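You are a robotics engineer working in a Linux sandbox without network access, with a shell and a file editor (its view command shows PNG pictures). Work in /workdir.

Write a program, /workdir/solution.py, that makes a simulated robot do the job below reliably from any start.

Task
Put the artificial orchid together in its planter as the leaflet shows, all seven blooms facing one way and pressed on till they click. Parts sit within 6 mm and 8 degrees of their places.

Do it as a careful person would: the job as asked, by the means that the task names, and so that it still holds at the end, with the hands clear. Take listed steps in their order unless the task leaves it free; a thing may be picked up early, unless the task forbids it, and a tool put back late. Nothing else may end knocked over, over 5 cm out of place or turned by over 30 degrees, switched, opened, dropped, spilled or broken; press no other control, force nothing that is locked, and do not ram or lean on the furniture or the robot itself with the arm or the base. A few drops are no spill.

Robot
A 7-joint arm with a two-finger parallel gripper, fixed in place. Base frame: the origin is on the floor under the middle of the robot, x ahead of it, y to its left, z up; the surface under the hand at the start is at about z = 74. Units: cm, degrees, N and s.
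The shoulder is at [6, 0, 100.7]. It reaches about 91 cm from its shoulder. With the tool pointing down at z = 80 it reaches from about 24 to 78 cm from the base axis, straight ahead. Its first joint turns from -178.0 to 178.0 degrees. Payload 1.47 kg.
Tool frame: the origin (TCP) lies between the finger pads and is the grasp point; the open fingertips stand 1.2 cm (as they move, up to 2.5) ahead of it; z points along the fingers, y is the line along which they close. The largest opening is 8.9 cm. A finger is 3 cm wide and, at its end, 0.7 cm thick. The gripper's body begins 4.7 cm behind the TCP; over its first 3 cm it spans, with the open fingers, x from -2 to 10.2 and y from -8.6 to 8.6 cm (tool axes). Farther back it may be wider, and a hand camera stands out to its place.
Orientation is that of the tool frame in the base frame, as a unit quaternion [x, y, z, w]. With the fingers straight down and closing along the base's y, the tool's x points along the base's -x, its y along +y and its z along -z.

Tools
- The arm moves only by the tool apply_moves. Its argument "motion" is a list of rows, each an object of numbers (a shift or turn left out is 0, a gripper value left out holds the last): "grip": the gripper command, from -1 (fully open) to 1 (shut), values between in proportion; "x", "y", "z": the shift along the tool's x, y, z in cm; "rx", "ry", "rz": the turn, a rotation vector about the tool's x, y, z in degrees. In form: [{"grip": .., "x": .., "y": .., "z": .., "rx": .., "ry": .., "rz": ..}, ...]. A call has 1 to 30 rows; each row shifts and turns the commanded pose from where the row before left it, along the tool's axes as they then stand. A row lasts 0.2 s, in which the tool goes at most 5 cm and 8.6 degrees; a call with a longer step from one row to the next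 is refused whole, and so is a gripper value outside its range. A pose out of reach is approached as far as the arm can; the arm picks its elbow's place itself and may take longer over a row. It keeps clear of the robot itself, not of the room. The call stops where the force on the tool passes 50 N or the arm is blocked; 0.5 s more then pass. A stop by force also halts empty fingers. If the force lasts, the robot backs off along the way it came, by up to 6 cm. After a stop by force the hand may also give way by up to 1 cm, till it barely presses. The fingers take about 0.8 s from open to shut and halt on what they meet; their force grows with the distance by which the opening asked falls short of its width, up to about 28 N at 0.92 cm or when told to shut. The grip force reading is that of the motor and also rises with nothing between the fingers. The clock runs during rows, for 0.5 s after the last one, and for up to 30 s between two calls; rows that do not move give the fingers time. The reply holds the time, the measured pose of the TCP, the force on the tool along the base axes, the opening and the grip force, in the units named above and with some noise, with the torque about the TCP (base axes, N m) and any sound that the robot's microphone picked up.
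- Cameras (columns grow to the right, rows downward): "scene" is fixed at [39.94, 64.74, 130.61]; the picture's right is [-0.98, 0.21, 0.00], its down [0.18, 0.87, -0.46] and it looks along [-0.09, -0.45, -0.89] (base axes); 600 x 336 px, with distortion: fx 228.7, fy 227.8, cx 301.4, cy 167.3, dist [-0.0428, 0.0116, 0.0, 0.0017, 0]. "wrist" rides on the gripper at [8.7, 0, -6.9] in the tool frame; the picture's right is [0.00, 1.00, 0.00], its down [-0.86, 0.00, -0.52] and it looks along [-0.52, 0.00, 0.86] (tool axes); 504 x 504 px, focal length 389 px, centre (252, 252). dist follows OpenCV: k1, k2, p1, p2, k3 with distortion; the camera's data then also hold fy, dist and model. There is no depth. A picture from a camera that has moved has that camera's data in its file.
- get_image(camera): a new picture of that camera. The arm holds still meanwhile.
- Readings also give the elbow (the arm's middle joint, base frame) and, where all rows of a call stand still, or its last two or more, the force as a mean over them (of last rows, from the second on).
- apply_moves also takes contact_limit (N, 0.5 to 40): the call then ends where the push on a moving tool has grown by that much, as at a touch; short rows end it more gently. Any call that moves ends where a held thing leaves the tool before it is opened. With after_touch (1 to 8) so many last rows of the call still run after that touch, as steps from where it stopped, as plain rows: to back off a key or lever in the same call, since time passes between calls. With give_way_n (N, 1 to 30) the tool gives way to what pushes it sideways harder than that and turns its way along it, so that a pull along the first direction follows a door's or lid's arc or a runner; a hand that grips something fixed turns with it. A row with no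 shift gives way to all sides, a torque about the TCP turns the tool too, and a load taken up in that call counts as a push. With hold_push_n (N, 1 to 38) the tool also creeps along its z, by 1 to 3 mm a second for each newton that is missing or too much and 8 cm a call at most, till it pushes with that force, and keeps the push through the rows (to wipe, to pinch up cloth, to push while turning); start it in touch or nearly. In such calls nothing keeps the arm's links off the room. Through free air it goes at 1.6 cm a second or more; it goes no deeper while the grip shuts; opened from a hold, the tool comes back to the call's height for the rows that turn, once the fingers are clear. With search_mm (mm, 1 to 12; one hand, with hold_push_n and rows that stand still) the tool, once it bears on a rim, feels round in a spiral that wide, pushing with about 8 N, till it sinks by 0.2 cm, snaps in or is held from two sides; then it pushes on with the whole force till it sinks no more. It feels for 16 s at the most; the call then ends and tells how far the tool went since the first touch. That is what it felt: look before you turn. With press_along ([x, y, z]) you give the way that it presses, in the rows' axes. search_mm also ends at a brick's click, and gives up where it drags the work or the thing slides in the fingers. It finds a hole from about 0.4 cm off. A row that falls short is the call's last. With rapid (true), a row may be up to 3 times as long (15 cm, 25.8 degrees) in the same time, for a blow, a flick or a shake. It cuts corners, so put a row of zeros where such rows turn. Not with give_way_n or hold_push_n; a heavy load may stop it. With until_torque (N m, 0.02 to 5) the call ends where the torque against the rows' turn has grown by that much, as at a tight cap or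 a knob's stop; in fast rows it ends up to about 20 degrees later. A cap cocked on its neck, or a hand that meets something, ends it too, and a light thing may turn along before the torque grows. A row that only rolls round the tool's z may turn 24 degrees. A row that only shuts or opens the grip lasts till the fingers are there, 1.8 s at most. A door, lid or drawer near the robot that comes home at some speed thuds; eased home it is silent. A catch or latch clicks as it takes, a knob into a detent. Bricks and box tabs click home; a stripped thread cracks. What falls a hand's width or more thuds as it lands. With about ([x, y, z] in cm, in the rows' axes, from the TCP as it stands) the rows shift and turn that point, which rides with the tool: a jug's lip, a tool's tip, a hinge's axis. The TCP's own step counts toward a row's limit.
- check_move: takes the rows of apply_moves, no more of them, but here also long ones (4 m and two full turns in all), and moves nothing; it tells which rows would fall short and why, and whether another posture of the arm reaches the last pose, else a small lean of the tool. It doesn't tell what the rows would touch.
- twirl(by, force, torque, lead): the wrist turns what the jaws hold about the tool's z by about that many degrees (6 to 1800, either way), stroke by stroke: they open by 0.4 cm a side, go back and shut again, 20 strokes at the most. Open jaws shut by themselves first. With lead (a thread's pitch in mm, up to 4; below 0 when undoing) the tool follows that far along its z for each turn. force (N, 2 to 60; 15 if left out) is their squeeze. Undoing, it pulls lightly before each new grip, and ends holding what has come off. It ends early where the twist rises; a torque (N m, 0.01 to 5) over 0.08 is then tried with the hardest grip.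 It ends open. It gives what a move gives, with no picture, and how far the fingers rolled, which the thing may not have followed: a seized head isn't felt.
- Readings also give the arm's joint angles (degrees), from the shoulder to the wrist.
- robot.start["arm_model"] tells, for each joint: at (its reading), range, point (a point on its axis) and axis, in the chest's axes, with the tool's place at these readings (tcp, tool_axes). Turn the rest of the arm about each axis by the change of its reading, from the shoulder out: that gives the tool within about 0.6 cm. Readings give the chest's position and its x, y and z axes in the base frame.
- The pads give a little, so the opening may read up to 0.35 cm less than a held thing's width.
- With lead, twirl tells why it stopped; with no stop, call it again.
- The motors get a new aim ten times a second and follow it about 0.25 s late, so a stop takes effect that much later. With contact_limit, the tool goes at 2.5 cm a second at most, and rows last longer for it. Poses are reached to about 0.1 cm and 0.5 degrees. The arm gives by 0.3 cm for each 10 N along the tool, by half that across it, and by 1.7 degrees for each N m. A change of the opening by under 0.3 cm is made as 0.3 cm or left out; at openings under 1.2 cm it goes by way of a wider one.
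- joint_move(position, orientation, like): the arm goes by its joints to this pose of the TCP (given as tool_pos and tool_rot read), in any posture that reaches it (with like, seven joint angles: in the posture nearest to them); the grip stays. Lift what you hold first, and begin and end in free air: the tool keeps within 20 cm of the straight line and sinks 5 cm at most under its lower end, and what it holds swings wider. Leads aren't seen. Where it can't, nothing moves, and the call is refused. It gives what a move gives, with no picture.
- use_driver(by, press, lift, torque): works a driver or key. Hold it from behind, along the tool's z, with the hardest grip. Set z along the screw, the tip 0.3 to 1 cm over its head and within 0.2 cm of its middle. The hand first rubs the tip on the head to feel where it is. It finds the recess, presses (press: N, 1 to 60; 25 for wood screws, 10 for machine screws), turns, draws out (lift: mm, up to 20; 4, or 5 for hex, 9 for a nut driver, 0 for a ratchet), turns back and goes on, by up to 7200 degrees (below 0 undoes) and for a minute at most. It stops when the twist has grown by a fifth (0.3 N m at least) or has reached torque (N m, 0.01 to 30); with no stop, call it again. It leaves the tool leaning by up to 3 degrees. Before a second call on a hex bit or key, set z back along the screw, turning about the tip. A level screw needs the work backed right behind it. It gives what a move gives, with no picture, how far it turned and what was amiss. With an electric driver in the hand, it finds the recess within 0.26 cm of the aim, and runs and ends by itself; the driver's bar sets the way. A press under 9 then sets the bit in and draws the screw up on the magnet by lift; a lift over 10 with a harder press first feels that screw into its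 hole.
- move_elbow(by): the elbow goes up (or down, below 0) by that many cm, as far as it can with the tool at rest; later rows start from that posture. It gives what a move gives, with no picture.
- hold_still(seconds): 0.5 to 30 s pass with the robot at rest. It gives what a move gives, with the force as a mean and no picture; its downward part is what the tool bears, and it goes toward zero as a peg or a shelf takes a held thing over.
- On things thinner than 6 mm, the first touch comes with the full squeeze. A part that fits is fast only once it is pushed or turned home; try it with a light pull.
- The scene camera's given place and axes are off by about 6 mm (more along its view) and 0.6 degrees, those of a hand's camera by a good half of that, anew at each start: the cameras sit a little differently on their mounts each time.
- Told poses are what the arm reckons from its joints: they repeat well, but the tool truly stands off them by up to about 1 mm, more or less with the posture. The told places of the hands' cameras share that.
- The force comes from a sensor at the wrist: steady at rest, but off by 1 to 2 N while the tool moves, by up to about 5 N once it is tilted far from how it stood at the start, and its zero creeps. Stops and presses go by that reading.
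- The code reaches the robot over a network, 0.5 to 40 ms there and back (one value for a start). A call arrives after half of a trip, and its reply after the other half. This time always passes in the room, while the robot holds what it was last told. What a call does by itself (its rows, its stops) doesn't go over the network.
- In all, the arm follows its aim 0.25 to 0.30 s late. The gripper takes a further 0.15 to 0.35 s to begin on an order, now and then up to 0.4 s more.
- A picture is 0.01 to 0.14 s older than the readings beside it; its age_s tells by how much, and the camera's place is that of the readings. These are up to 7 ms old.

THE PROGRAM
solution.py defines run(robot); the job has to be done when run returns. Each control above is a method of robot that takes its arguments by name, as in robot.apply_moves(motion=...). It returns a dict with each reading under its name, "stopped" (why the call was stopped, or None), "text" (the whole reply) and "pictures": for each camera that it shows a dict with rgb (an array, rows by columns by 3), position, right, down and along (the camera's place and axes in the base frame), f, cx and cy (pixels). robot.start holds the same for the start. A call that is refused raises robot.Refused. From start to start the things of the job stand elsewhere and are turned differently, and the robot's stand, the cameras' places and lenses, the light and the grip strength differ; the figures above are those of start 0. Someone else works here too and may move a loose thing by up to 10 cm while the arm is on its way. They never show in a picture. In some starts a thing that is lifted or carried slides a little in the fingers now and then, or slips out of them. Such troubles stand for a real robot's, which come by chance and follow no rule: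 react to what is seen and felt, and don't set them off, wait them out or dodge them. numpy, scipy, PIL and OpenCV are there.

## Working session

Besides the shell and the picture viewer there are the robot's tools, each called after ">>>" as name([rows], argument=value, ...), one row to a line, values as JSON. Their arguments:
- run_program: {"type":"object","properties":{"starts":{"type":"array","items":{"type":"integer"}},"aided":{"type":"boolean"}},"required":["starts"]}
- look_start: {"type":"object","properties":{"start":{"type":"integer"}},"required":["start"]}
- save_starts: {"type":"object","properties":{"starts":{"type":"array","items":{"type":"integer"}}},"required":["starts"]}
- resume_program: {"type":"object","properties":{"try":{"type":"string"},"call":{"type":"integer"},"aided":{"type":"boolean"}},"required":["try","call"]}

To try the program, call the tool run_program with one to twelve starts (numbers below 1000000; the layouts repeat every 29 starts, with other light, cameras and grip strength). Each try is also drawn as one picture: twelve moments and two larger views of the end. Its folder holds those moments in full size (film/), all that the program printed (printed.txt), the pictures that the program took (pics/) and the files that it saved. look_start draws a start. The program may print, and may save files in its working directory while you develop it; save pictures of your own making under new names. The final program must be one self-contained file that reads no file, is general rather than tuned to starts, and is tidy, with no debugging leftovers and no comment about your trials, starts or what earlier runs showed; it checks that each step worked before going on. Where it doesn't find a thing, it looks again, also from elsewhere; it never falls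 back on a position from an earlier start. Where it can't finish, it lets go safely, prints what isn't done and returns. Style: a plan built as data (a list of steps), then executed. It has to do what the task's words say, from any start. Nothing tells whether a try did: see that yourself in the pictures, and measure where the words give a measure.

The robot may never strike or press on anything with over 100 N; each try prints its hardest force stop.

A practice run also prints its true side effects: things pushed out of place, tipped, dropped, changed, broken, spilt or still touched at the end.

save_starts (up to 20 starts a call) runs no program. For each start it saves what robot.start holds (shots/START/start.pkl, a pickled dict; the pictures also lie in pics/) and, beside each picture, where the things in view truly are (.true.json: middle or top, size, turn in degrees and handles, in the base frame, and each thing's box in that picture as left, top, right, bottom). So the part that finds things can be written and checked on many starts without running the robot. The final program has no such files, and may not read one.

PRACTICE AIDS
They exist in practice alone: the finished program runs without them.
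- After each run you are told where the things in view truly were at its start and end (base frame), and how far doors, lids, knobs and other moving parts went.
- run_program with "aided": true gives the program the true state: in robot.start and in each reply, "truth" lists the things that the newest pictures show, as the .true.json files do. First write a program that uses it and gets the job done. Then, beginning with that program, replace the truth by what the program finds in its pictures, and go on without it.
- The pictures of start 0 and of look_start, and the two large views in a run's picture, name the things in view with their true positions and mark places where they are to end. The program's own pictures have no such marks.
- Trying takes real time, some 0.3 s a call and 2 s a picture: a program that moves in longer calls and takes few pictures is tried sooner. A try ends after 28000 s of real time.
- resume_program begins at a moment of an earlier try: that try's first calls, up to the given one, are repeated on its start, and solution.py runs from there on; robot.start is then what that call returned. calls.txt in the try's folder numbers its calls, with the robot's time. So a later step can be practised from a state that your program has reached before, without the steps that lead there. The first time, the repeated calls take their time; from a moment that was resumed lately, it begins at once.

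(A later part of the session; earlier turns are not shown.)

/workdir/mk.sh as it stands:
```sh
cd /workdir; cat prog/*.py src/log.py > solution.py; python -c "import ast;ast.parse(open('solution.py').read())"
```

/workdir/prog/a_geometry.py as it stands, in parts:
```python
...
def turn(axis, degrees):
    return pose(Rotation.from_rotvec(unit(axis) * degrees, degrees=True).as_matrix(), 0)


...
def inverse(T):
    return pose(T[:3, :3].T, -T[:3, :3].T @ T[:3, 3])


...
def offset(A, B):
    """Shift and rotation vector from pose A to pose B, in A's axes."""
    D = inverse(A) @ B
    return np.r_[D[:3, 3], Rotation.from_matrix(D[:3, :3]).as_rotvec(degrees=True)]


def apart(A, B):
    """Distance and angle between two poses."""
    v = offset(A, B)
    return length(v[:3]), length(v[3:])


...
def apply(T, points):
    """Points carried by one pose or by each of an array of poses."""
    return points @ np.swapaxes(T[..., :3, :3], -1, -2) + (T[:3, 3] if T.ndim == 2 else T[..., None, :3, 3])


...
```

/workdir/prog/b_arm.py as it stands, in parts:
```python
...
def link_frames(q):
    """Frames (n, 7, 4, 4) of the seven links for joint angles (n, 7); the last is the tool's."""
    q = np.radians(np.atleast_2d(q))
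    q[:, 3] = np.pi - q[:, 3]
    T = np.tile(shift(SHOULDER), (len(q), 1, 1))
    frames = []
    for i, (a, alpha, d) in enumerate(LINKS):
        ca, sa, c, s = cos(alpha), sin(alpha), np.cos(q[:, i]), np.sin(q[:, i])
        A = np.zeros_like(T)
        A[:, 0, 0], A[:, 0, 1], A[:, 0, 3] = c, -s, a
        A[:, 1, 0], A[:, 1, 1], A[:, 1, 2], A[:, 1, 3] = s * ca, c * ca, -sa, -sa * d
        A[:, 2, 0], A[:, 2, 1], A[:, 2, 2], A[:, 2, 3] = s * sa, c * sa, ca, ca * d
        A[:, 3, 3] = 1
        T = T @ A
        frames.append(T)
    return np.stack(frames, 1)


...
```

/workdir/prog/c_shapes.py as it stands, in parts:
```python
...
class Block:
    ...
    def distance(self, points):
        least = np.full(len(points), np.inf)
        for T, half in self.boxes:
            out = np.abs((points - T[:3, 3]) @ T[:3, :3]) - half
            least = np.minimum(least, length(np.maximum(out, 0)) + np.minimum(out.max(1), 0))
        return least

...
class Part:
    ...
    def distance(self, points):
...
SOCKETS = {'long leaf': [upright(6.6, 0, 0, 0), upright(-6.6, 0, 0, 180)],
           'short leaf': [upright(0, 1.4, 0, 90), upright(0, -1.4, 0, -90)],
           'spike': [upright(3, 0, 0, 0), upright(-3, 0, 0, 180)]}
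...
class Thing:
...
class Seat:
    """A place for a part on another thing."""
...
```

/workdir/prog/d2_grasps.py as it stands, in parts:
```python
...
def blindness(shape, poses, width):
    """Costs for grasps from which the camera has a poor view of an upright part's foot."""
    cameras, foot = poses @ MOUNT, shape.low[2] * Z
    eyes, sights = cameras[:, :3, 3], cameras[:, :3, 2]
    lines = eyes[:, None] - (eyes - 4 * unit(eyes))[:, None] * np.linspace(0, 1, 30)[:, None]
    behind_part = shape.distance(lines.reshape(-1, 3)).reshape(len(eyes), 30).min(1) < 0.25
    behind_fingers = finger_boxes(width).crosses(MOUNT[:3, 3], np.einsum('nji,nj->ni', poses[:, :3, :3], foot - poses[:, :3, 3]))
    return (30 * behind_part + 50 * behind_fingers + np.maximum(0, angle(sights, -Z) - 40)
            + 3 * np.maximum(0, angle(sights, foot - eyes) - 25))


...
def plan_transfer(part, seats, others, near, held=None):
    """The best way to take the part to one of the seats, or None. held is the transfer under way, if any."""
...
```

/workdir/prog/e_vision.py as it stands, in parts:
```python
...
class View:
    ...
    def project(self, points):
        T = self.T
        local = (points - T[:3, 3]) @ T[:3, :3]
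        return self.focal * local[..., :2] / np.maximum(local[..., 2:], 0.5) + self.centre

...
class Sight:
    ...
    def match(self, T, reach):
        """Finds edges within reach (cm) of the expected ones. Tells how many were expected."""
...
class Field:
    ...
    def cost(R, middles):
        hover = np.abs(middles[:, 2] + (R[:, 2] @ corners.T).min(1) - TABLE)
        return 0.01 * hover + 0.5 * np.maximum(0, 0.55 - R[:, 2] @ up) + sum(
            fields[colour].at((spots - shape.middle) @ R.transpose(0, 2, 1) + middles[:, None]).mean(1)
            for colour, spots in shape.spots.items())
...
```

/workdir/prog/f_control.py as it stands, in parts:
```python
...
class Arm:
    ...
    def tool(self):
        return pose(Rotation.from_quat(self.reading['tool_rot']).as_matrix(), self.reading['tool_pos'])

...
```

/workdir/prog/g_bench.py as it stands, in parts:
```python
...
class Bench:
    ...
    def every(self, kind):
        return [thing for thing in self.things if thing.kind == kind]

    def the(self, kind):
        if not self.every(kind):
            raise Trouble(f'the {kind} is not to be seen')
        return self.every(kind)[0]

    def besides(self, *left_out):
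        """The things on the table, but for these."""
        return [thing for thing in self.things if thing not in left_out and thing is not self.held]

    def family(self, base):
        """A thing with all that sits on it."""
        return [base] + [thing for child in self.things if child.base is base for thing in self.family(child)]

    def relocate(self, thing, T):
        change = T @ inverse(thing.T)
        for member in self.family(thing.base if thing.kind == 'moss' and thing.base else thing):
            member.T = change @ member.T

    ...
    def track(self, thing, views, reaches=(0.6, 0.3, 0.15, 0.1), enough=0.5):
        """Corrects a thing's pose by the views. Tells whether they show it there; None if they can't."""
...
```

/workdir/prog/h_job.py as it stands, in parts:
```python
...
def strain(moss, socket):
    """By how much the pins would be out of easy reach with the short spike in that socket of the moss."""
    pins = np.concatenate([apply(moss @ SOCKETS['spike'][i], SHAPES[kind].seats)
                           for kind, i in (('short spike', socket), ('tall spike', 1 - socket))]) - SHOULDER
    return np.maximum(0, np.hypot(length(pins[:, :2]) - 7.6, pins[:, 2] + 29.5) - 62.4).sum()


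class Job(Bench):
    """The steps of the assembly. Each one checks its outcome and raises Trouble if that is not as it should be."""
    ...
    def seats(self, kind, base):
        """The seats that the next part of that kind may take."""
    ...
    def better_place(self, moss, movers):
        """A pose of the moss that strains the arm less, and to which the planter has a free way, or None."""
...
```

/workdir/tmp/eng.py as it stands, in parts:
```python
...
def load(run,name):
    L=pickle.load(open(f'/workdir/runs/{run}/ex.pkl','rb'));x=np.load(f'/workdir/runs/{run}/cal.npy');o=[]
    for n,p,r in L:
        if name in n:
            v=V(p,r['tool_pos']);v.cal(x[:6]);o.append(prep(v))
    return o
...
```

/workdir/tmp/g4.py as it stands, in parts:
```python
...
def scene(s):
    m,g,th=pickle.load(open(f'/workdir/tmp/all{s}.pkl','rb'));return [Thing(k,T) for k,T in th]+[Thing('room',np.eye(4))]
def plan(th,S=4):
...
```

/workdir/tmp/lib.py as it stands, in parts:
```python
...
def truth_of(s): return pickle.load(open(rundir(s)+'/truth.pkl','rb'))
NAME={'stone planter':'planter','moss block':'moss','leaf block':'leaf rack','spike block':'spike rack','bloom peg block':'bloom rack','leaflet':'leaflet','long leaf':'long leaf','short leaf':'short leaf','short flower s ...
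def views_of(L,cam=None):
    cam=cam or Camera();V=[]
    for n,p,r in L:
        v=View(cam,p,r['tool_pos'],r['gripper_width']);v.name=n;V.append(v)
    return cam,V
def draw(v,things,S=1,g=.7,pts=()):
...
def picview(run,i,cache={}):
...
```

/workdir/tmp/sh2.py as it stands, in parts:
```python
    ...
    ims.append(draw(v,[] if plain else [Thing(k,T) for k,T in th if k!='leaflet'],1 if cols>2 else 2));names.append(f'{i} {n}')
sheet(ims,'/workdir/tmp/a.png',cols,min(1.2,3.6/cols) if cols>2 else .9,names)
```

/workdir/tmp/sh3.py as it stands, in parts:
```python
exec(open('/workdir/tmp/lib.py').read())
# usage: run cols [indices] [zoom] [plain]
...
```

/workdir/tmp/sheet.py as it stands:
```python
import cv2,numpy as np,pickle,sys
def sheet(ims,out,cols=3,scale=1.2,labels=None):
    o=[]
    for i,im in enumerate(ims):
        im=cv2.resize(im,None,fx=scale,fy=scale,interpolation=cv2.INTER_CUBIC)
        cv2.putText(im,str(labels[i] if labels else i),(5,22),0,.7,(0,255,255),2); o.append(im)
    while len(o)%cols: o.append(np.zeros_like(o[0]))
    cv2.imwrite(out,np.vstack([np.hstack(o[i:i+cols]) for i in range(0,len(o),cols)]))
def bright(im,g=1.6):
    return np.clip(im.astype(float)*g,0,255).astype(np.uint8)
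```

```bash
cd /workdir; sed -i 's/shape.low\[2\] \* Z/shape.hull[:, 2].min() * Z/' prog/d2_grasps.py; sh mk.sh; cat > tmp/g6.py <<'EOF'
exec(open('/workdir/tmp/lib.py').read())
class R: start={'joint angles':[15,2,0,108,0,69,-130.],'gripper_width':8}
for s in range(29,58):
    m,g,th=pickle.load(open(f'/workdir/tmp/all{s}.pkl','rb'));j=Job(R);j.things+=[Thing(k,T) for k,T in th];t0=time.time()
    j.ground=Delaunay(np.concatenate([apply(t.T,t.shape.hull)[:,:2] for t in j.things[1:]]))
    moss,pl=j.the('moss'),j.the('planter');moss.seat=j.seats('moss',pl)[0];moss.T=moss.seat.T;out=[]
    st=lambda T:round(min(strain(T,0),strain(T,1)),1)
    for k in (0,1):
        g=j.better_place(moss,j.family(pl));out.append((st(moss.T),None if g is None else (st(g),np.round(apart(moss.T,g)).tolist(),_t.cost.round() if (_t:=plan_transfer(moss,[Seat(moss,np.eye(4))],j.besides(moss),j.arm.joints)) else None)))
        if g is not None: j.relocate(moss,g)
        for kind in ('long leaf','short leaf'):
            for t,T in zip(j.every(kind),SOCKETS[kind]): t.seat=Seat(moss,T);t.T=t.seat.T
    if out[0][0]: print(s,str(out).replace('np.float64',''),round(time.time()-t0))
EOF
python tmp/g6.py
```

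```text
30 [((11.9), ((0.2), [6.0, 0.0], (72.0))), ((0.2), None)] 6
32 [((5.8), ((0.0), [3.0, 0.0], (68.0))), ((0.0), None)] 1
37 [((16.3), ((0.0), [4.0, 0.0], (89.0))), ((0.0), None)] 2
39 [((29.4), ((0.4), [7.0, 0.0], (119.0))), ((0.4), None)] 2
43 [((8.7), ((0.0), [3.0, 0.0], (74.0))), ((0.0), None)] 2
44 [((2.8), ((0.0), [4.0, 0.0], (39.0))), ((0.0), None)] 1
46 [((1.8), None), ((1.8), ((0.0), [2.0, 0.0], (116.0)))] 1
49 [((45.0), ((0.0), [18.0, 0.0], (128.0))), ((0.0), None)] 2
51 [((7.6), None), ((7.6), ((0.0), [7.0, 0.0], (117.0)))] 6
52 [((6.3), ((0.1), [6.0, 0.0], (40.0))), ((0.1), None)] 1
56 [((24.3), ((0.0), [13.0, 0.0], (76.0))), ((0.0), None)] 2
57 [((3.0), ((0.0), [3.0, 3.0], (37.0))), ((0.0), None)] 1
```

>>> run_program(starts=[30,33,35,39,44,49], aided=true)

```text
start 30: the program ran to its end; ended at 583 s after 400 calls; force stops 0; side effects: orchid short is still touched; picture: runs/032_start30/film.png
truly, at the start (base frame, cm): stone planter middle [46.6, 48.7, 77.5], turned 163.0 degrees; moss block middle [32.7, 38.4, 76.0], turned -71.0 degrees; long leaf middle [30.5, 69.6, 78.7], turned 129.0 degrees; long leaf middle [24.8, 64.9, 78.7], turned 129.0 degrees; short leaf middle [20.3, 58.7, 78.8], turned 129.0 degrees; short leaf middle [10.2, 54.0, 75.2], turned -78.0 degrees; short flower spike middle [69.7, 29.2, 82.7], turned -48.0 degrees; tall flower spike middle [73.7, 33.2, 86.7], turned -48.0 degrees; orchid bloom middle [54.8, 28.7, 78.5], turned -61.0 degrees; orchid bloom middle [58.1, 22.7, 78.5], turned -61.0 degrees; orchid bloom middle [61.4, 16.8, 78.5], turned -61.0 degrees; orchid bloom middle [64.7, 10.8, 78.5], turned -61.0 degrees; orchid bloom middle [50.5, 22.4, 78.5], turned -61.0 degrees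; orchid bloom middle [53.8, 16.4, 78.5], turned -61.0 degrees; orchid bloom middle [57.1, 10.5, 78.5], turned -61.0 degrees; bloom peg block middle [56.7, 18.0, 75.9], turned -61.0 degrees
truly, at the end (base frame, cm): stone planter middle [41.6, 46.7, 77.5], turned 163.0 degrees; short flower spike middle [58.3, -52.6, 112.6], turned 138.0 degrees; orchid bloom middle [50.5, 22.4, 78.5], turned -61.0 degrees; orchid bloom middle [53.8, 16.4, 78.5], turned -61.0 degrees
the short spike does not go into its place
the hand has no way to put a short spike in its place
the hand has no way to put a short spike in its place

start 33: the program ran to its end; ended at 635 s after 461 calls; force stops 0; side effects: orchid bloom6 is still touched; picture: runs/032_start33/film.png
truly, at the start (base frame, cm): stone planter middle [29.5, 45.7, 77.5], turned -33.0 degrees; moss block middle [30.1, 22.2, 76.0], turned -24.0 degrees; long leaf middle [5.8, 68.4, 75.3], turned -91.0 degrees; long leaf middle [15.4, 77.5, 78.7], turned 138.0 degrees; short leaf middle [32.2, 59.3, 75.2], turned 64.0 degrees; short leaf middle [10.8, 45.6, 75.2], turned 46.0 degrees; short flower spike middle [55.8, 31.7, 82.7], turned -49.0 degrees; tall flower spike middle [59.8, 35.6, 86.7], turned -49.0 degrees; orchid bloom middle [41.7, 34.4, 78.5], turned -44.0 degrees; orchid bloom middle [46.6, 29.7, 78.5], turned -44.0 degrees; orchid bloom middle [51.5, 25.0, 78.5], turned -44.0 degrees; orchid bloom middle [56.4, 20.3, 78.5], turned -44.0 degrees; orchid bloom middle [39.4, 27.2, 78.5], turned -44.0 degrees; orchid bloom middle [44.3, 22.4, 78.5], turned -44.0 degrees; orchid bloom middle [49.3, 17.7, 78.5], turned -44.0 degrees; bloom peg block middle [46.6, 24.8,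 75.9], turned -44.0 degrees
truly, at the end (base frame, cm): stone planter middle [29.5, 45.7, 77.5], turned -33.0 degrees; moss block middle [29.4, 45.7, 80.4], turned 147.0 degrees; long leaf middle [39.9, 38.8, 84.2], turned -33.0 degrees; long leaf middle [18.8, 52.7, 84.2], turned 147.0 degrees; short leaf middle [32.4, 50.3, 84.2], turned 57.0 degrees; short leaf middle [26.4, 41.2, 84.2], turned -123.0 degrees; short flower spike middle [38.6, 39.6, 88.2], turned 147.0 degrees; tall flower spike middle [59.4, 35.3, 86.7], turned -49.0 degrees; orchid bloom middle [46.6, 29.7, 78.5], turned -44.0 degrees; orchid bloom middle [51.5, 25.0, 78.5], turned -44.0 degrees; orchid bloom middle [56.4, 20.3, 78.5], turned -44.0 degrees; orchid bloom middle [43.5, 36.5, 95.4], turned 146.0 degrees; orchid bloom middle [34.4, 40.9, 101.9], turned 149.0 degrees; orchid bloom middle [49.3, 17.7, 78.5], turned -44.0 degrees; bloom peg block middle [46.6, 24.8, 75.9], turned -44.0 degrees; spike block middle [56.6, 35.0, 75.5], turned -49.0 degrees
the short spike is not where it was
the short spike is not where it was
the short spike is not where it was

start 35: the program ran to its end; ended at 537 s after 382 calls; force stops 0; side effects: orchid short is still touched; picture: runs/032_start35/film.png
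truly, at the start (base frame, cm): stone planter middle [47.6, 7.5, 77.5], turned 62.0 degrees; moss block middle [32.8, 9.2, 76.0], turned -97.0 degrees; long leaf middle [67.8, 32.7, 75.3], turned -12.0 degrees; long leaf middle [47.7, 34.2, 78.7], turned 81.0 degrees; short leaf middle [28.3, 43.3, 75.2], turned 104.0 degrees; short leaf middle [31.3, 19.9, 75.2], turned -152.0 degrees; short flower spike middle [50.1, -19.2, 82.7], turned -101.0 degrees; tall flower spike middle [55.7, -19.9, 86.7], turned -101.0 degrees; orchid bloom middle [38.8, -11.5, 78.5], turned -90.0 degrees; orchid bloom middle [38.8, -18.3, 78.5], turned -90.0 degrees; orchid bloom middle [38.9, -25.1, 78.5], turned -90.0 degrees; orchid bloom middle [38.9, -31.9, 78.5], turned -90.0 degrees; orchid bloom middle [32.0, -14.9, 78.5], turned -90.0 degrees; orchid bloom middle [32.1, -21.7, 78.5], turned -90.0 degrees; orchid bloom middle [32.1, -28.5, 78.5], turned -90.0 degrees; bloom peg block middle [35.3, -21.7, 75.9], turned -90.0 degrees
truly, at the end (base frame, cm): stone planter middle [47.6, 7.5, 77.5], turned 62.0 degrees; moss block middle [47.6, 7.5, 80.4], turned -117.0 degrees; long leaf middle [53.4, 18.7, 84.2], turned 63.0 degrees; long leaf middle [41.7, -3.7, 84.2], turned -117.0 degrees; short leaf middle [42.8, 10.0, 84.2], turned 153.0 degrees; short leaf middle [52.4, 4.9, 84.2], turned -27.0 degrees; short flower spike middle [42.1, 14.7, 110.7], turned -120.0 degrees; tall flower spike middle [55.7, -19.9, 86.7], turned -101.0 degrees; orchid bloom middle [38.8, -11.5, 78.5], turned -90.0 degrees; orchid bloom middle [38.8, -18.3, 78.5], turned -90.0 degrees; orchid bloom middle [38.9, -25.1, 78.5], turned -90.0 degrees; orchid bloom middle [38.9, -31.9, 78.5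], turned -90.0 degrees; orchid bloom middle [32.0, -14.9, 78.5], turned -90.0 degrees; orchid bloom middle [32.1, -21.7, 78.5], turned -90.0 degrees; orchid bloom middle [32.1, -28.5, 78.5], turned -90.0 degrees
the moss is not where it was
the moss is not where it was
the moss is not where it was

start 39: the program ran to its end; ended at 293 s after 211 calls; force stops 0; side effects: none; picture: runs/032_start39/film.png
truly, at the start (base frame, cm): stone planter middle [46.2, 53.9, 77.5], turned 157.0 degrees; moss block middle [29.6, 34.0, 76.0], turned -56.0 degrees; long leaf middle [27.4, 80.5, 75.3], turned -100.0 degrees; long leaf middle [12.6, 40.5, 74.9], turned 138.0 degrees; short leaf middle [41.3, 65.4, 75.2], turned -128.0 degrees; short leaf middle [28.4, 59.7, 75.2], turned -154.0 degrees; short flower spike middle [65.5, 28.9, 82.7], turned -45.0 degrees; tall flower spike middle [69.2, 33.0, 86.7], turned -45.0 degrees; orchid bloom middle [50.1, 32.0, 78.5], turned -45.0 degrees; orchid bloom middle [55.0, 27.2, 78.5], turned -45.0 degrees; orchid bloom middle [59.8, 22.4, 78.5], turned -45.0 degrees; orchid bloom middle [64.6, 17.6, 78.5], turned -45.0 degrees; orchid bloom middle [47.7, 24.8, 78.5], turned -45.0 degrees; orchid bloom middle [52.6, 20.0, 78.5], turned -45.0 degrees; orchid bloom middle [57.4, 15.2, 78.5], turned -45.0 degrees; bloom peg block middle [54.9, 22.3, 75.9], turned -45.0 degrees
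truly, at the end (base frame, cm): stone planter middle [42.9, 48.8, 77.5], turned 150.0 degrees; moss block middle [42.8, 48.8, 80.4], turned -30.0 degrees; long leaf middle [27.4, 80.5, 75.3], turned -100.0 degrees; long leaf middle [31.9, 55.1, 84.2], turned 150.0 degrees; short leaf middle [41.3, 65.4, 75.2], turned -128.0 degrees; short leaf middle [28.4, 59.7, 75.2], turned -154.0 degrees; short flower spike middle [65.5, 28.9, 82.7], turned -45.0 degrees; tall flower spike middle [69.2, 33.0, 86.7], turned -45.0 degrees; orchid bloom middle [50.1, 32.0, 78.5], turned -45.0 degrees; orchid bloom middle [55.0, 27.2, 78.5], turned -45.0 degrees; orchid bloom middle [59.8, 22.4, 78.5], turned -45.0 degrees; orchid bloom middle [64.6, 17.6, 78.5], turned -45.0 degrees; orchid bloom middle [47.7, 24.8, 78.5], turned -45.0 degrees; orchid bloom middle [52.6, 20.0, 78.5], turned -45.0 degrees; orchid bloom middle [57.4, 15.2, 78.5], turned -45.0 degrees; leaflet middle [60.0, 67.1, 87.3], turned -45.0 degrees
the hand has no way to put a long leaf in its place
the hand has no way to put a long leaf in its place
the hand has no way to put a long leaf in its place

start 44: the program ran to its end; ended at 414 s after 304 calls; force stops 0; side effects: none; picture: runs/032_start44/film.png
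truly, at the start (base frame, cm): stone planter middle [57.9, 4.4, 77.5], turned 9.0 degrees; moss block middle [33.3, -5.2, 76.0], turned 97.0 degrees; long leaf middle [56.4, 37.8, 75.3], turned -141.0 degrees; long leaf middle [56.9, 22.8, 78.7], turned 82.0 degrees; short leaf middle [32.2, 23.6, 75.2], turned 9.0 degrees; short leaf middle [47.7, 41.1, 78.2], turned 103.0 degrees; short flower spike middle [58.0, -21.7, 82.7], turned -78.0 degrees; tall flower spike middle [63.4, -20.2, 86.7], turned -78.0 degrees; orchid bloom middle [47.7, -22.2, 78.5], turned -91.0 degrees; orchid bloom middle [47.7, -29.0, 78.5], turned -91.0 degrees; orchid bloom middle [47.6, -35.8, 78.5], turned -91.0 degrees; orchid bloom middle [47.5, -42.6, 78.5], turned -91.0 degrees; orchid bloom middle [40.9, -25.5, 78.5], turned -91.0 degrees; orchid bloom middle [40.8, -32.3, 78.5], turned -91.0 degrees; orchid bloom middle [40.7, -39.1, 78.5], turned -91.0 degrees; leaf block middle [52.7, 19.3, 75.5], turned -98.0 degrees
truly, at the end (base frame, cm): stone planter middle [54.9, 4.3, 77.5], turned 9.0 degrees; moss block middle [54.8, 4.4, 80.4], turned 9.0 degrees; long leaf middle [67.3, 6.5, 84.2], turned 9.0 degrees; long leaf middle [42.4, 2.4, 84.2], turned -171.0 degrees; short leaf middle [53.9, 9.8, 84.2], turned 99.0 degrees; short leaf middle [47.7, 41.1, 78.2], turned 103.0 degrees; short flower spike middle [58.0, -21.7, 82.7], turned -78.0 degrees; tall flower spike middle [63.4, -20.2, 86.7], turned -78.0 degrees; orchid bloom middle [47.7, -22.2, 78.5], turned -91.0 degrees; orchid bloom middle [47.7, -29.0, 78.5], turned -91.0 degrees; orchid bloom middle [47.6, -35.8, 78.5], turned -91.0 degrees; orchid bloom middle [47.5, -42.6, 78.5], turned -91.0 degrees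; orchid bloom middle [40.9, -25.5, 78.5], turned -91.0 degrees; orchid bloom middle [40.8, -32.3, 78.5], turned -91.0 degrees; orchid bloom middle [40.7, -39.1, 78.5], turned -91.0 degrees
the hand has no way to put a short leaf in its place
the hand has no way to put a short leaf in its place
the hand has no way to put a short leaf in its place

start 49: the program ran to its end; ended at 297 s after 201 calls; force stops 0; side effects: none; picture: runs/032_start49/film.png
truly, at the start (base frame, cm): stone planter middle [59.6, 41.4, 77.5], turned -120.0 degrees; moss block middle [46.0, 26.4, 76.0], turned 94.0 degrees; long leaf middle [44.2, 78.2, 75.3], turned -29.0 degrees; long leaf middle [42.5, 57.2, 78.7], turned 140.0 degrees; short leaf middle [36.0, 53.3, 75.2], turned -100.0 degrees; short leaf middle [26.1, 41.0, 75.2], turned 56.0 degrees; short flower spike middle [81.1, 19.8, 82.7], turned -61.0 degrees; tall flower spike middle [85.9, 22.7, 86.7], turned -61.0 degrees; orchid bloom middle [63.2, 20.7, 78.5], turned -51.0 degrees; orchid bloom middle [67.5, 15.5, 78.5], turned -51.0 degrees; orchid bloom middle [71.8, 10.2, 78.5], turned -51.0 degrees; orchid bloom middle [76.1, 5.0, 78.5], turned -51.0 degrees; orchid bloom middle [60.1, 13.8, 78.5], turned -51.0 degrees; orchid bloom middle [64.4, 8.6, 78.5], turned -51.0 degrees; orchid bloom middle [68.7, 3.3, 78.5], turned -51.0 degrees
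truly, at the end (base frame, cm): stone planter middle [48.2, 28.2, 77.5], turned -119.0 degrees; moss block middle [48.2, 28.3, 80.4], turned 60.0 degrees; long leaf middle [44.2, 78.2, 75.3], turned -29.0 degrees; short leaf middle [36.0, 53.3, 75.2], turned -100.0 degrees; short leaf middle [26.1, 41.0, 75.2], turned 56.0 degrees; leaf block middle [43.2, 51.8, 75.5], turned -40.0 degrees; leaflet middle [74.1, 63.4, 87.3], turned -40.0 degrees
the hand has no way to put a long leaf in its place
the hand has no way to put a long leaf in its place
the hand has no way to put a long leaf in its place
```

```bash
cd /workdir; cat > tmp/sum.py <<'EOF'
import sys,glob,re
# compact per-placement summary
for d in sorted(glob.glob('/workdir/runs/%s*'%sys.argv[1])):
    print('==',d.split('/')[-1]);cur=''
    def flush():
        global cur
        if cur: print(cur)
        cur=''
    for l in open(d+'/log.txt'):
        t=l[:6].strip();b=l[6:].strip()
        m=re.match(r'pick <(.*?)\[.*?\] (\w+) lean (\S+) seat:(.*?)\[.* cost (\d+)',b)
        if m: flush();cur=f"{float(t):.0f} {m[1]} {m[2]} {m[3]}>{m[4]} c{m[5]}:"
        elif b.startswith('shut w'): cur+=' w'+b.split()[2]
        elif re.match(r'move [2-3]',b): cur+=' t'+re.findall(r'-?\d+\.\d*',b.split('left')[1].split(']')[0])[2]
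        elif b.startswith('feel'): cur+=' f'+b.split()[1]+'('+re.findall(r'-?\d+\.\d+',b.split(']')[0]+' 0.0')[-2]+(')' if 'sank' in b else ' '+b.split("', '")[-1][:14]+')' if "', '" in b else ' none)') if 'feel 0s' not in b and re.findall(r'\[-?\d',b) else ' f?'
        elif b.startswith('SEATED'): cur+=' S'+re.sub(r'\s+',' ',b[b.index('['):]).replace('0.','.')
        elif b.startswith('TROUBLE'): cur+=' !%s@%.0f'%(b[8:],float(t));flush()
        elif b.startswith('!!'): cur+=' {'+re.sub(r'.*call \d+ ','',b)[:60].split(' F [')[0].replace("None ['heard: ",'').replace("']",'')+'}'
        elif b.startswith('REFUSED'): cur+=' R'
        elif re.search(r'#\d+ track.* False',b): cur+=' <'+re.sub(r' ?track| False','',b.split('[')[0]).strip()+'>'
        elif b.startswith('END') or 'Error' in l: flush();print(l.strip()[:150])
EOF
python tmp/sum.py 032
```

```text
== 032_start30
76 moss sides 0/0>planter c45: w5.6 S[-.01 -.06 .01 .08 .13 -.04] w5.6
128 long leaf edges 2/1>moss c88: w5.0 t-2.26 f22s(0.21 none) S[-.15 -.07 .05 .05 .26 .2 ]
192 long leaf edges 28/31>moss c115: w4.97 t-2.22 {stopped in row 3: it sank and bears again, or is held from t} f6s(-2.24) S[ .06 -.02 -.15 .17 .23 .02]
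253 short leaf edges 2/1>moss c21: w4.17 t-2.3 {stopped in row 3: it sank and bears again, or is held from t} f6s(-2.2) S[ .04 .04 .01 -.15 -.12 .07]
300 short leaf faces 7/73>moss c214: w1.01 t-0.44 S[-.03 -.08 -.05 -.07 .27 .05]
343 short spike stem 29/30>moss c234: w0.59 t-2.4 {stopped in row 3: it sank and bears again, or is held from t} f8s(-2.42) t-2.21 {stopped in row 3: it sank and bears again, or is held from t} f8s(-1.09) t-2.12 f19s(-0.04 none) t-2.04 f19s(0.02 none) t-2.22 f19s(0.02 none) t-1.16 !the short spike does not go into its place@516
 !the hand has no way to put a short spike in its place@548
 !the hand has no way to put a short spike in its place@583
583.1  END cpu 63 5
== 032_start33
80 moss sides 0/0>planter c24: w5.6 S[ .02 -.01 .03 -.02 -.07 .01]
144 long leaf edges 58/60>moss c170: w4.96 t-0.12 S[-.02 -.02 .02 -.04 .03 .08]
190 long leaf faces 16/70>leaf rack c337: w1.12 t-2.27 {stopped in row 3: it sank and bears again, or is held from t} f6s(-2.21) S[-.04 -.01 -.11 .57 -.05 .66]
241 long leaf edges 32/30>moss c68: w4.96 t-2.31 f22s(-0.08 none) S[ .14 -.01 .11 -.35 1.74 2.41]
330 short leaf faces 7/72>moss c210: w1.04 t-2.48 {stopped in row 3: it sank and bears again, or is held from t} f8s(-2.5) S[-.01 -.05 -.04 1.29 .89 -.1 ]
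383 short leaf faces 7/72>moss c300: w1.0 t-2.34 f23s(0.04 none) S[-.03 .07 -.02 -.63 -.43 -.26]
446 short spike bend 13/15>moss c77: w0.6 t-0.02 S[ .01 -.06 -.08 -.23 -.09 -.05]
487 bloom cap 2/1>short spike c73: w1.44 t-0.2 {snap} S[-.06 -.09 -.15 .2 -.02 .11]
537 bloom cap 2/2>short spike c22: w1.44 <#75 short spike (0.3, 208)> !the short spike is not where it was@567
 <#85 short spike (0.35, 249)> !the short spike is not where it was@602
 <#95 short spike (0.34, 250)> !the short spike is not where it was@635
635.2  END cpu 76 7
== 032_start35
77 moss sides 0/0>planter c37: w5.59 S[ .01 . .12 -.09 -.23 -.19]
120 long leaf edges 2/0>moss c10: w4.97 t-0.16 S[-.02 -.01 .05 .48 -.13 .3 ]
162 long leaf faces 12/67>moss c189: w1.09 t-0.07 t-2.52 f17s(0.02 none) t-2.59 f17s(-0.02 none) t-2.61 f17s(-0.03 none) t-2.33 f23s(0.04 none) S[-.14 -.04 . -.07 .18 .22]
318 short leaf faces 7/72>moss c185: w1.04 t-2.43 {stopped in row 3: it sank and bears again, or is held from t} f8s(-2.46) S[ .03 -.18 -.03 -1.01 .83 .57]
369 short leaf faces 7/72>moss c191: w0.99 t-0.06 S[ .04 -. -.01 .09 .3 .16]
411 short spike bend 28/30>moss c62: w0.6 t0.06 <#63 moss (0.35, 57)> !the moss is not where it was@453
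 <#72 planter (0.26, 129)> <#73 moss (0.27, 49)> !the moss is not where it was@496
 <#82 planter (0.11, 150)> <#83 moss (0.29, 63)> !the moss is not where it was@536
536.5  END cpu 70 5
== 032_start39
82 moss sides 0/0>planter c70: w5.6 {stopped in row 3: it sank and bears again, or is held from t} f4s(-2.23) S[ .01 .01 .02 .01 -.05 .09] w5.6
173 long leaf faces 6/67>moss c130: w0.93 R R t-2.35 {stopped in row 3: it sank and bears again, or is held from t} f9s(-2.42) S[-.2 -.23 -.14 -.5 .69 -.1 ] !the hand has no way to put a long leaf in its place@223
 !the hand has no way to put a long leaf in its place@258
 !the hand has no way to put a long leaf in its place@292
292.5  END cpu 62 2
== 032_start44
92 moss sides 0/0>planter c49: w5.59 S[ .04 .04 .07 -.11 -.05 .1 ] w5.59
160 long leaf edges 2/1>moss c15: w4.97 t-2.24 f23s(-0.07 none) S[ .03 -.04 -.07 .68 .56 -1. ]
222 long leaf faces 10/66>moss c197: w0.91 t-2.22 {stopped in row 3: it sank and bears again, or is held from t} f8s(-2.42) S[-.25 -.16 -.26 -.46 .68 -.28]
297 short leaf faces 27/67>moss c157: w1.01 R R t-2.28 {stopped in row 3: it sank and bears again, or is held from t} f10s(-2.41) S[-.31 -.08 -.19 .06 .79 -.27] !the hand has no way to put a short leaf in its place@349
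 !the hand has no way to put a short leaf in its place@383
 !the hand has no way to put a short leaf in its place@414
413.5  END cpu 62 4
== 032_start49
94 moss sides 0/0>planter c73: w5.61 S[ .05 . .01 -.04 -.07 -.06] w5.61
167 long leaf edges 2/1>moss c63: w4.95 t-2.46 f23s(0.14 none) S[-.1 -.05 .15 -.08 -.38 -1.52] !the hand has no way to put a long leaf in its place@230
 !the hand has no way to put a long leaf in its place@264
 !the hand has no way to put a long leaf in its place@297
296.9  END cpu 55 2
```

```bash
cd /workdir; cat > tmp/sh3.py <<'EOF'
exec(open('/workdir/tmp/lib.py').read())
# usage: cols run:i,j,k[@zoom] ...
cols=int(sys.argv[1]);ims=[];names=[];plain=False
for a in sys.argv[2:]:
    if a=='plain': plain=True;continue
    run,sel=a.split(':');z=float(sel.split('@')[1]) if '@' in sel else 1;run=run.replace('/','_start')
    for i in map(int,sel.split('@')[0].split(',')):
        v,th=picview(run,i);S=1 if z==1 and cols>2 else 2 if z<2 else 4
        im=draw(v,[] if plain else [t for t in th if t.kind!='leaflet'],S)
        if z>1:
            c=[t for t in th if isinstance(t.shape,Part)];c=min(c,key=lambda t:t.distance(v.tool[None,:3,3]+v.tool[:3,2])[0])
            q=(v.project(c.place-(0 if c.kind=='bloom' else 1.5)*Z)*S).astype(int);R=int(252*S/z);q=np.clip(q,R,504*S-R);im=im[q[1]-R:q[1]+R,q[0]-R:q[0]+R]
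        ims.append(cv2.resize(im,(504,504) if cols>2 else (800,800),interpolation=cv2.INTER_AREA));names.append(f'{run[-2:]} #{i} {v.name} c{v.call}')
sheet(ims,'/workdir/tmp/a.png',cols,min(1.1,3.4/cols) if cols>2 else 1,names)
EOF
python tmp/sh3.py 4 032/33:70,71,75 032/35:61,62,63 032/30:50,53; grep -E "#(6[0-3]) " runs/032_start35/log.txt | cut -c1-150;  grep -A12 -E "click_on" runs/032_start33/log.txt | cut -c1-150
```

```text
 442.1     #60 track_hold short spike True ((0.91, 144), (0.94, 134), 3) [-0. -0.  0.] [ 0. -0.  0.] err [0.1 0.1 0.1]
 442.1     #60 track moss True (0.53, 30) [ 0.09  0.07 -0.  ] [-0.  -0.   0.3] err [ 0.2  0.2 -0.2]
 447.5      #61 track_hold short spike True ((0.9, 126), (0.91, 115), 3) [-0.  0.  0.] [-0. -0. -0.] err [0.1 0.2 0.1]
 449.6      #62 track_hold short spike True ((0.87, 126), (0.93, 125), 3) [-0.06 -0.03  0.  ] [-0.3 -0.4  0.4] err [0.1 0.1 0.2]
 453.2     #63 track_hold short spike True ((0.97, 148), (0.94, 141), 3) [ 0. -0.  0.] [ 0. -0.  0.] err [0.2 0.1 0.2]
 453.2     #63 track moss False (0.35, 57) [0. 0. 0.] [ 0. -0. -0.] err [ 0.2  0.2 -0.2]
 519.2     click_on
 520.3        move  left [-0.02  0.02 -0.11] F [ 0.7 -0.4  2. ] w 1.44 
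 521.5        move  left [-0.05 -0.04 -0.07] F [ 1.6 -0.8  3.6] w 1.44 
 522.7        move  left [-0.05  0.   -0.1 ] F [ 2.5 -1.2  5.1] w 1.44 
 523.9        move  left [-0.07  0.01 -0.09] F [ 3.1 -2.1  6.3] w 1.44 
 525.0        move  left [-0.03  0.06 -0.05] F [ 3.2 -2.2  7.1] w 1.44 
 526.2        move  left [-0.06 -0.01 -0.1 ] F [ 3.4 -2.3  8.3] w 1.44 
 527.4        move  left [-0.05  0.   -0.1 ] F [ 3.7 -2.5  9.1] w 1.44 
 528.5        move  left [-0.05  0.03 -0.06] F [ 4.6 -3.4 10.6] w 1.44 
 529.7        move  left [-0.06  0.02 -0.05] F [ 4.3 -3.3 11.2] w 1.44 
 529.7        !! apply_moves call 364 None ['heard: snap'] F [5.2, -3.6, 12.4] w 1.44
 530.9        move  left [-0.01 -0.04 -0.05] F [ 5.2 -3.6 12.4] w 1.44 
 532.7    push_home seat:short spike[13.5,0.0,11.8]90 0.89 -> True 
```

View /workdir/tmp/a.png

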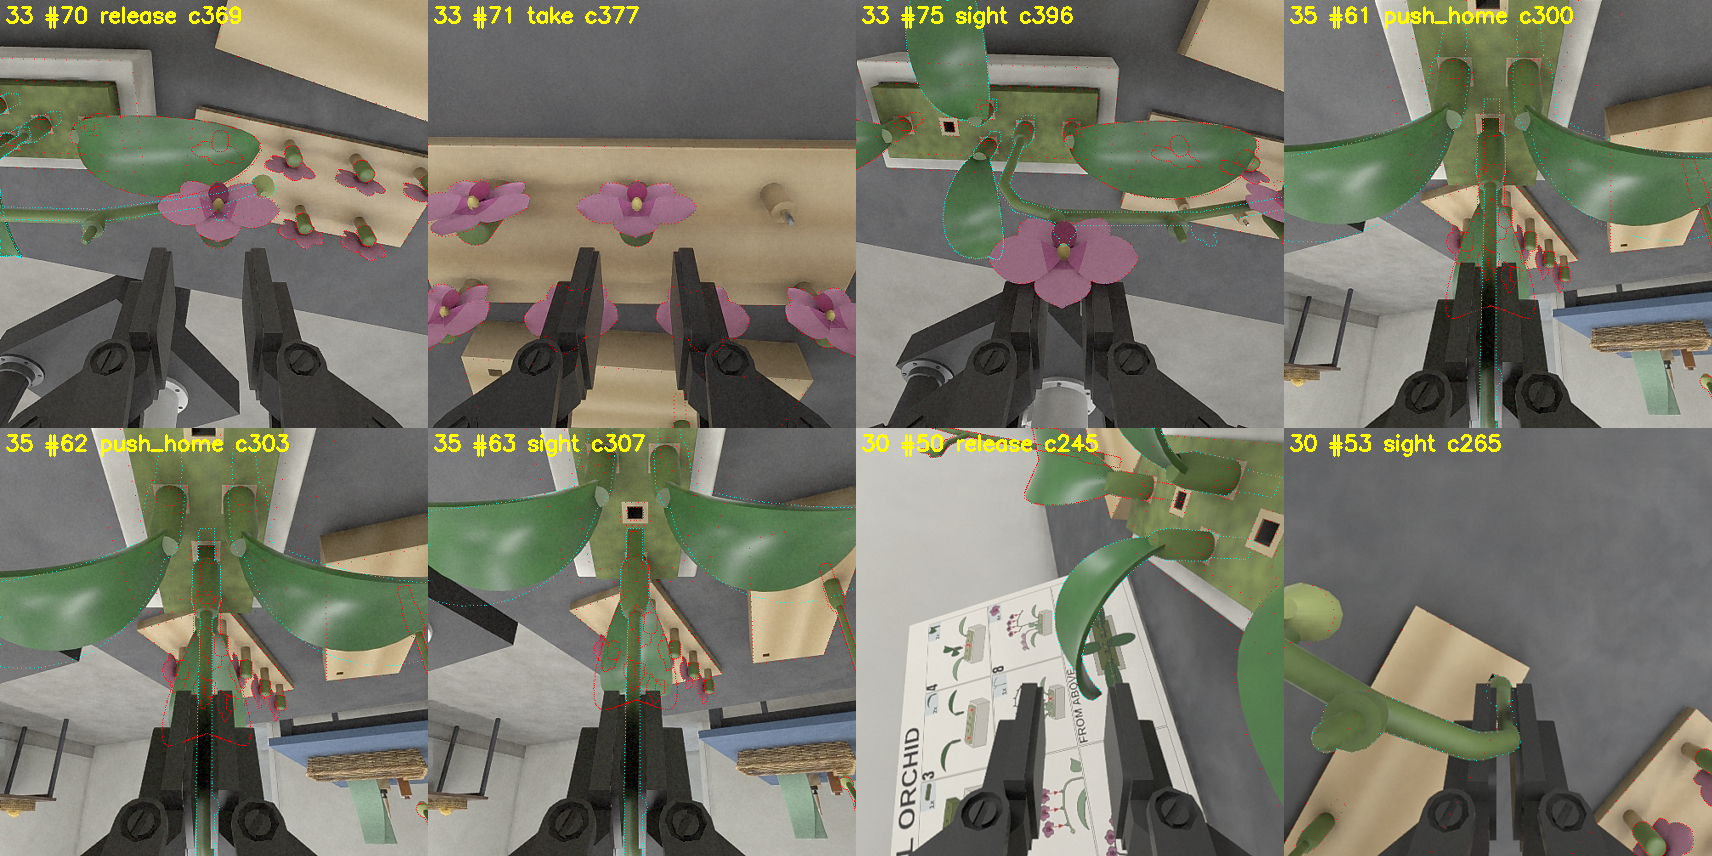

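```bash
cd /workdir; grep -E "track moss" runs/032_start35/log.txt | awk '{$1="";print}' | sed 's/track moss//' | cut -c1-100 | tail -26 | head -24; python - <<'EOF'
exec(open('/workdir/tmp/lib.py').read())
for i in range(60,76):
    v,th=picview('032_start33',i);sp=[t for t in th if t.kind=='short spike'][0];m=[t for t in th if t.kind=='moss'][0]
    tr=[(t['centre'],t['yaw'],t['tilt']) for t in v.truth if isinstance(t,dict) and t['name'] in('short flower spike','moss block')]
    print(i,v.name,offset(m.T,sp.T)[:3].round(2),(Rotation.from_matrix((inverse(m.T@turn(Z,180))@sp.T)[:3,:3]).as_rotvec(degrees=True)).round(1),tr)
EOF
```

```text
 #10  True (0.9, 384) [ 0.01 -0.01 -0.01] [-0. 0. -0.] err [ 0. -0. -0.]
 #11  True (0.98, 192) [ 0.03 -0.03 0.03] [-0. -0.1 -0.1] err [ 0. -0.1 0. ]
 #16  True (0.98, 192) [0.03 0.06 0.04] [-0. -0.1 -0.1] err [0.1 0. 0.1]
 #21  True (1.0, 15) [0.03 0.09 0. ] [ 0. -0. -0.] err [0.1 0.1 0.1]
 #22  True (1.0, 6) [ 0.01 -0.02 0. ] [0. 0. 0.1] err [0.1 0.1 0.1]
 #23  True (1.0, 6) [-0.02 0.03 -0. ] [-0. -0. -0.] err [0.1 0.1 0.1]
 #28  True (1.0, 29) [-0.05 0.06 0. ] [-0. 0. 0.1] err [0. 0.1 0.1]
 #29  True (1.0, 21) [-0.02 -0.01 0. ] [-0. -0. -0.] err [0. 0.1 0.1]
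 #30  True (1.0, 9) [-0.02 0. -0. ] [0. 0. 0.1] err [-0. 0.1 0.1]
 #32  True (0.71, 14) [-0.02 0.01 -0. ] [ 0. 0. -0.] err [-0. 0.1 0.1]
 #33  True (0.8, 15) [-0.01 0. -0. ] [0. 0. 0.1] err [-0. 0.1 0.1]
 #34  True (0.75, 12) [-0. -0.02 0. ] [-0. 0. 0.1] err [-0. 0.1 0.1]
 #35  True (1.0, 9) [ 0.01 0.01 -0. ] [-0. 0. -0.] err [-0. 0.1 0.1]
 #44  True (1.0, 13) [-0. -0.03 -0. ] [-0. -0. -0.2] err [-0. 0.2 0.1]
 #45  True (1.0, 34) [-0.02 0. 0. ] [-0. 0. 0.1] err [-0.1 0.2 0.1]
 #46  True (1.0, 35) [ 0.02 -0.01 0. ] [-0. 0. -0.1] err [-0. 0.2 0.1]
 #51  True (1.0, 46) [-0.02 -0.27 -0. ] [ 0. 0. -0.1] err [-0.1 -0.1 0.1]
 #52  True (1.0, 59) [-0. 0.01 -0. ] [0. 0. 0.] err [-0.1 -0.1 0.1]
 #53  True (1.0, 52) [-0. -0.01 -0. ] [0. 0. 0.1] err [-0.1 -0.1 0.1]
 #58  True (1.0, 35) [ 0.14 0.26 -0. ] [-0. -0. 0.] err [0.1 0.1 0.1]
 #59  True (1.0, 25) [ 0.04 0.01 -0. ] [-0. -0. 0.] err [0.1 0.2 0. ]
 #60  True (0.53, 30) [ 0.09 0.07 -0. ] [-0. -0. 0.3] err [ 0.2 0.2 -0.2]
 #63  False (0.35, 57) [0. 0. 0.] [ 0. -0. -0.] err [ 0.2 0.2 -0.2]
 #73  False (0.27, 49) [0. 0. 0.] [-0. 0. 0.] err [ 0.1 0.1 -0.1]
60 sight [3.06 0.06 4.49] [  -0.2    0.2 -179.7] [([29.4, 45.7, 80.4], 147.0, 0), ([38.6, 39.8, 93.0], 147.0, 1)]
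61 sight [ 2.96 -0.01  3.04] [ -0.6   0.4 180. ] [([29.4, 45.7, 80.4], 147.0, 0), ([38.4, 39.7, 91.4], 146.0, 1)]
62 sight [ 2.95 -0.    2.61] [  -0.     0.4 -179.6] [([29.4, 45.7, 80.4], 147.0, 0), ([38.5, 39.8, 91.0], 147.0, 1)]
63 push_home [ 3.01 -0.06 -0.08] [ 1.000e-01 -4.000e-01  1.799e+02] [([29.4, 45.7, 80.4], 147.0, 0), ([38.5, 39.7, 88.4], 147.0, 0)]
64 release [3.02 0.03 0.01] [   1.1   -0.2 -180. ] [([29.4, 45.7, 80.4], 147.0, 0), ([38.6, 39.6, 88.2], 147.0, 1)]
65 take [3.02 0.03 0.01] [   1.1   -0.2 -180. ] [([29.4, 45.7, 80.4], 147.0, 0), ([38.6, 39.6, 88.2], 147.0, 1)]
66 pick [3.02 0.03 0.01] [   1.1   -0.2 -180. ] [([29.4, 45.7, 80.4], 147.0, 0), ([38.6, 39.6, 88.2], 147.0, 1)]
67 sight [ 3.04  0.   -0.  ] [ 2.200e+00 -1.000e-01 -1.799e+02] [([29.4, 45.7, 80.4], 147.0, 0), ([38.6, 39.6, 88.2], 147.0, 1)]
68 sight [ 3.04 -0.01 -0.  ] [ 2.300e+00 -1.000e-01 -1.799e+02] [([29.4, 45.7, 80.4], 147.0, 0), ([38.6, 39.6, 88.2], 147.0, 1)]
69 sight [ 3.01 -0.01 -0.01] [   2.4    0.  -179.8] [([29.4, 45.7, 80.4], 147.0, 0), ([38.6, 39.6, 88.2], 147.0, 1)]
70 release [ 3.01 -0.01 -0.01] [   2.4    0.  -179.8] [([29.4, 45.7, 80.4], 147.0, 0), ([38.6, 39.6, 88.2], 147.0, 2)]
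71 take [ 3.01 -0.01 -0.01] [   2.4    0.  -179.8] [([29.4, 45.7, 80.4], 147.0, 0), ([38.6, 39.6, 88.2], 147.0, 2)]
72 pick [ 3.01 -0.01 -0.01] [   2.4    0.  -179.8] [([29.4, 45.7, 80.4], 147.0, 0), ([38.6, 39.6, 88.2], 147.0, 2)]
73 sight [ 2.96 -0.01 -0.03] [   2.    -0.7 -179.6] [([29.4, 45.7, 80.4], 147.0, 0), ([38.6, 39.6, 88.2], 147.0, 2)]
74 sight [ 2.95  0.03 -0.05] [   2.8   -0.5 -178.6] [([29.4, 45.7, 80.4], 147.0, 0), ([38.6, 39.6, 88.2], 147.0, 2)]
75 sight [ 2.95  0.03 -0.05] [   2.8   -0.5 -178.6] [([29.4, 45.7, 80.4], 147.0, 0), ([38.6, 39.6, 88.2], 147.0, 2)]
```

```bash
cd /workdir; python tmp/sh3.py 2 032/33:69,74; python - <<'EOF'
exec(open('/workdir/tmp/lib.py').read())
for i in [53,54,55,57,58,59,60,61,62,63,65,66,67,73]:
    v,th=picview('032_start35',i)
    tr=[(t['name'][:5],t['centre'],t['yaw'],t['tilt']) for t in v.truth if isinstance(t,dict) and t['name'] in('stone planter','moss block')]
    print(i,v.name,v.reading['force'],tr)
EOF
```

```text
53 sight [0.5, -0.1, -0.3] [('stone', [47.6, 7.5, 77.5], 62.0, 0), ('moss ', [47.6, 7.5, 80.4], -117.0, 0)]
54 push_home [0.2, -0.1, 0.3] [('stone', [47.6, 7.5, 77.5], 62.0, 0), ('moss ', [47.6, 7.5, 80.4], -117.0, 0)]
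55 release [0.5, 0.1, -0.3] [('stone', [47.6, 7.5, 77.5], 62.0, 0), ('moss ', [47.6, 7.5, 80.4], -117.0, 0)]
57 pick [0.3, 0.0, -0.5] [('stone', [47.6, 7.5, 77.5], 62.0, 0), ('moss ', [47.6, 7.5, 80.4], -117.0, 0)]
58 sight [0.4, 0.1, -0.2] [('stone', [47.6, 7.5, 77.5], 62.0, 0), ('moss ', [47.6, 7.5, 80.4], -117.0, 0)]
59 sight [0.1, 0.1, -0.3] [('stone', [47.6, 7.5, 77.5], 62.0, 0), ('moss ', [47.6, 7.5, 80.4], -117.0, 0)]
60 sight [0.2, -0.1, -0.3] [('stone', [47.6, 7.5, 77.5], 62.0, 0), ('moss ', [47.6, 7.5, 80.4], -117.0, 0)]
61 push_home [-0.5, 1.3, -0.6] [('stone', [47.6, 7.5, 77.5], 62.0, 0), ('moss ', [47.6, 7.5, 80.4], -117.0, 0)]
62 push_home [-0.6, 0.4, -0.1] [('stone', [47.6, 7.5, 77.5], 62.0, 0), ('moss ', [47.6, 7.5, 80.4], -117.0, 0)]
63 sight [0.5, 0.3, -0.2] [('stone', [47.6, 7.5, 77.5], 62.0, 0), ('moss ', [47.6, 7.5, 80.4], -117.0, 0)]
65 sweep [0.2, 0.3, -0.4] [('stone', [47.6, 7.5, 77.5], 62.0, 0), ('moss ', [47.6, 7.5, 80.4], -117.0, 0)]
66 sweep [0.4, 0.2, -0.2] [('stone', [47.6, 7.5, 77.5], 62.0, 0), ('moss ', [47.6, 7.5, 80.4], -117.0, 0)]
67 sweep [0.5, 0.0, -0.4] [('stone', [47.6, 7.5, 77.5], 62.0, 0), ('moss ', [47.6, 7.5, 80.4], -117.0, 0)]
73 sight [0.3, 0.2, -0.4] [('stone', [47.6, 7.5, 77.5], 62.0, 0), ('moss ', [47.6, 7.5, 80.4], -117.0, 0)]
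```

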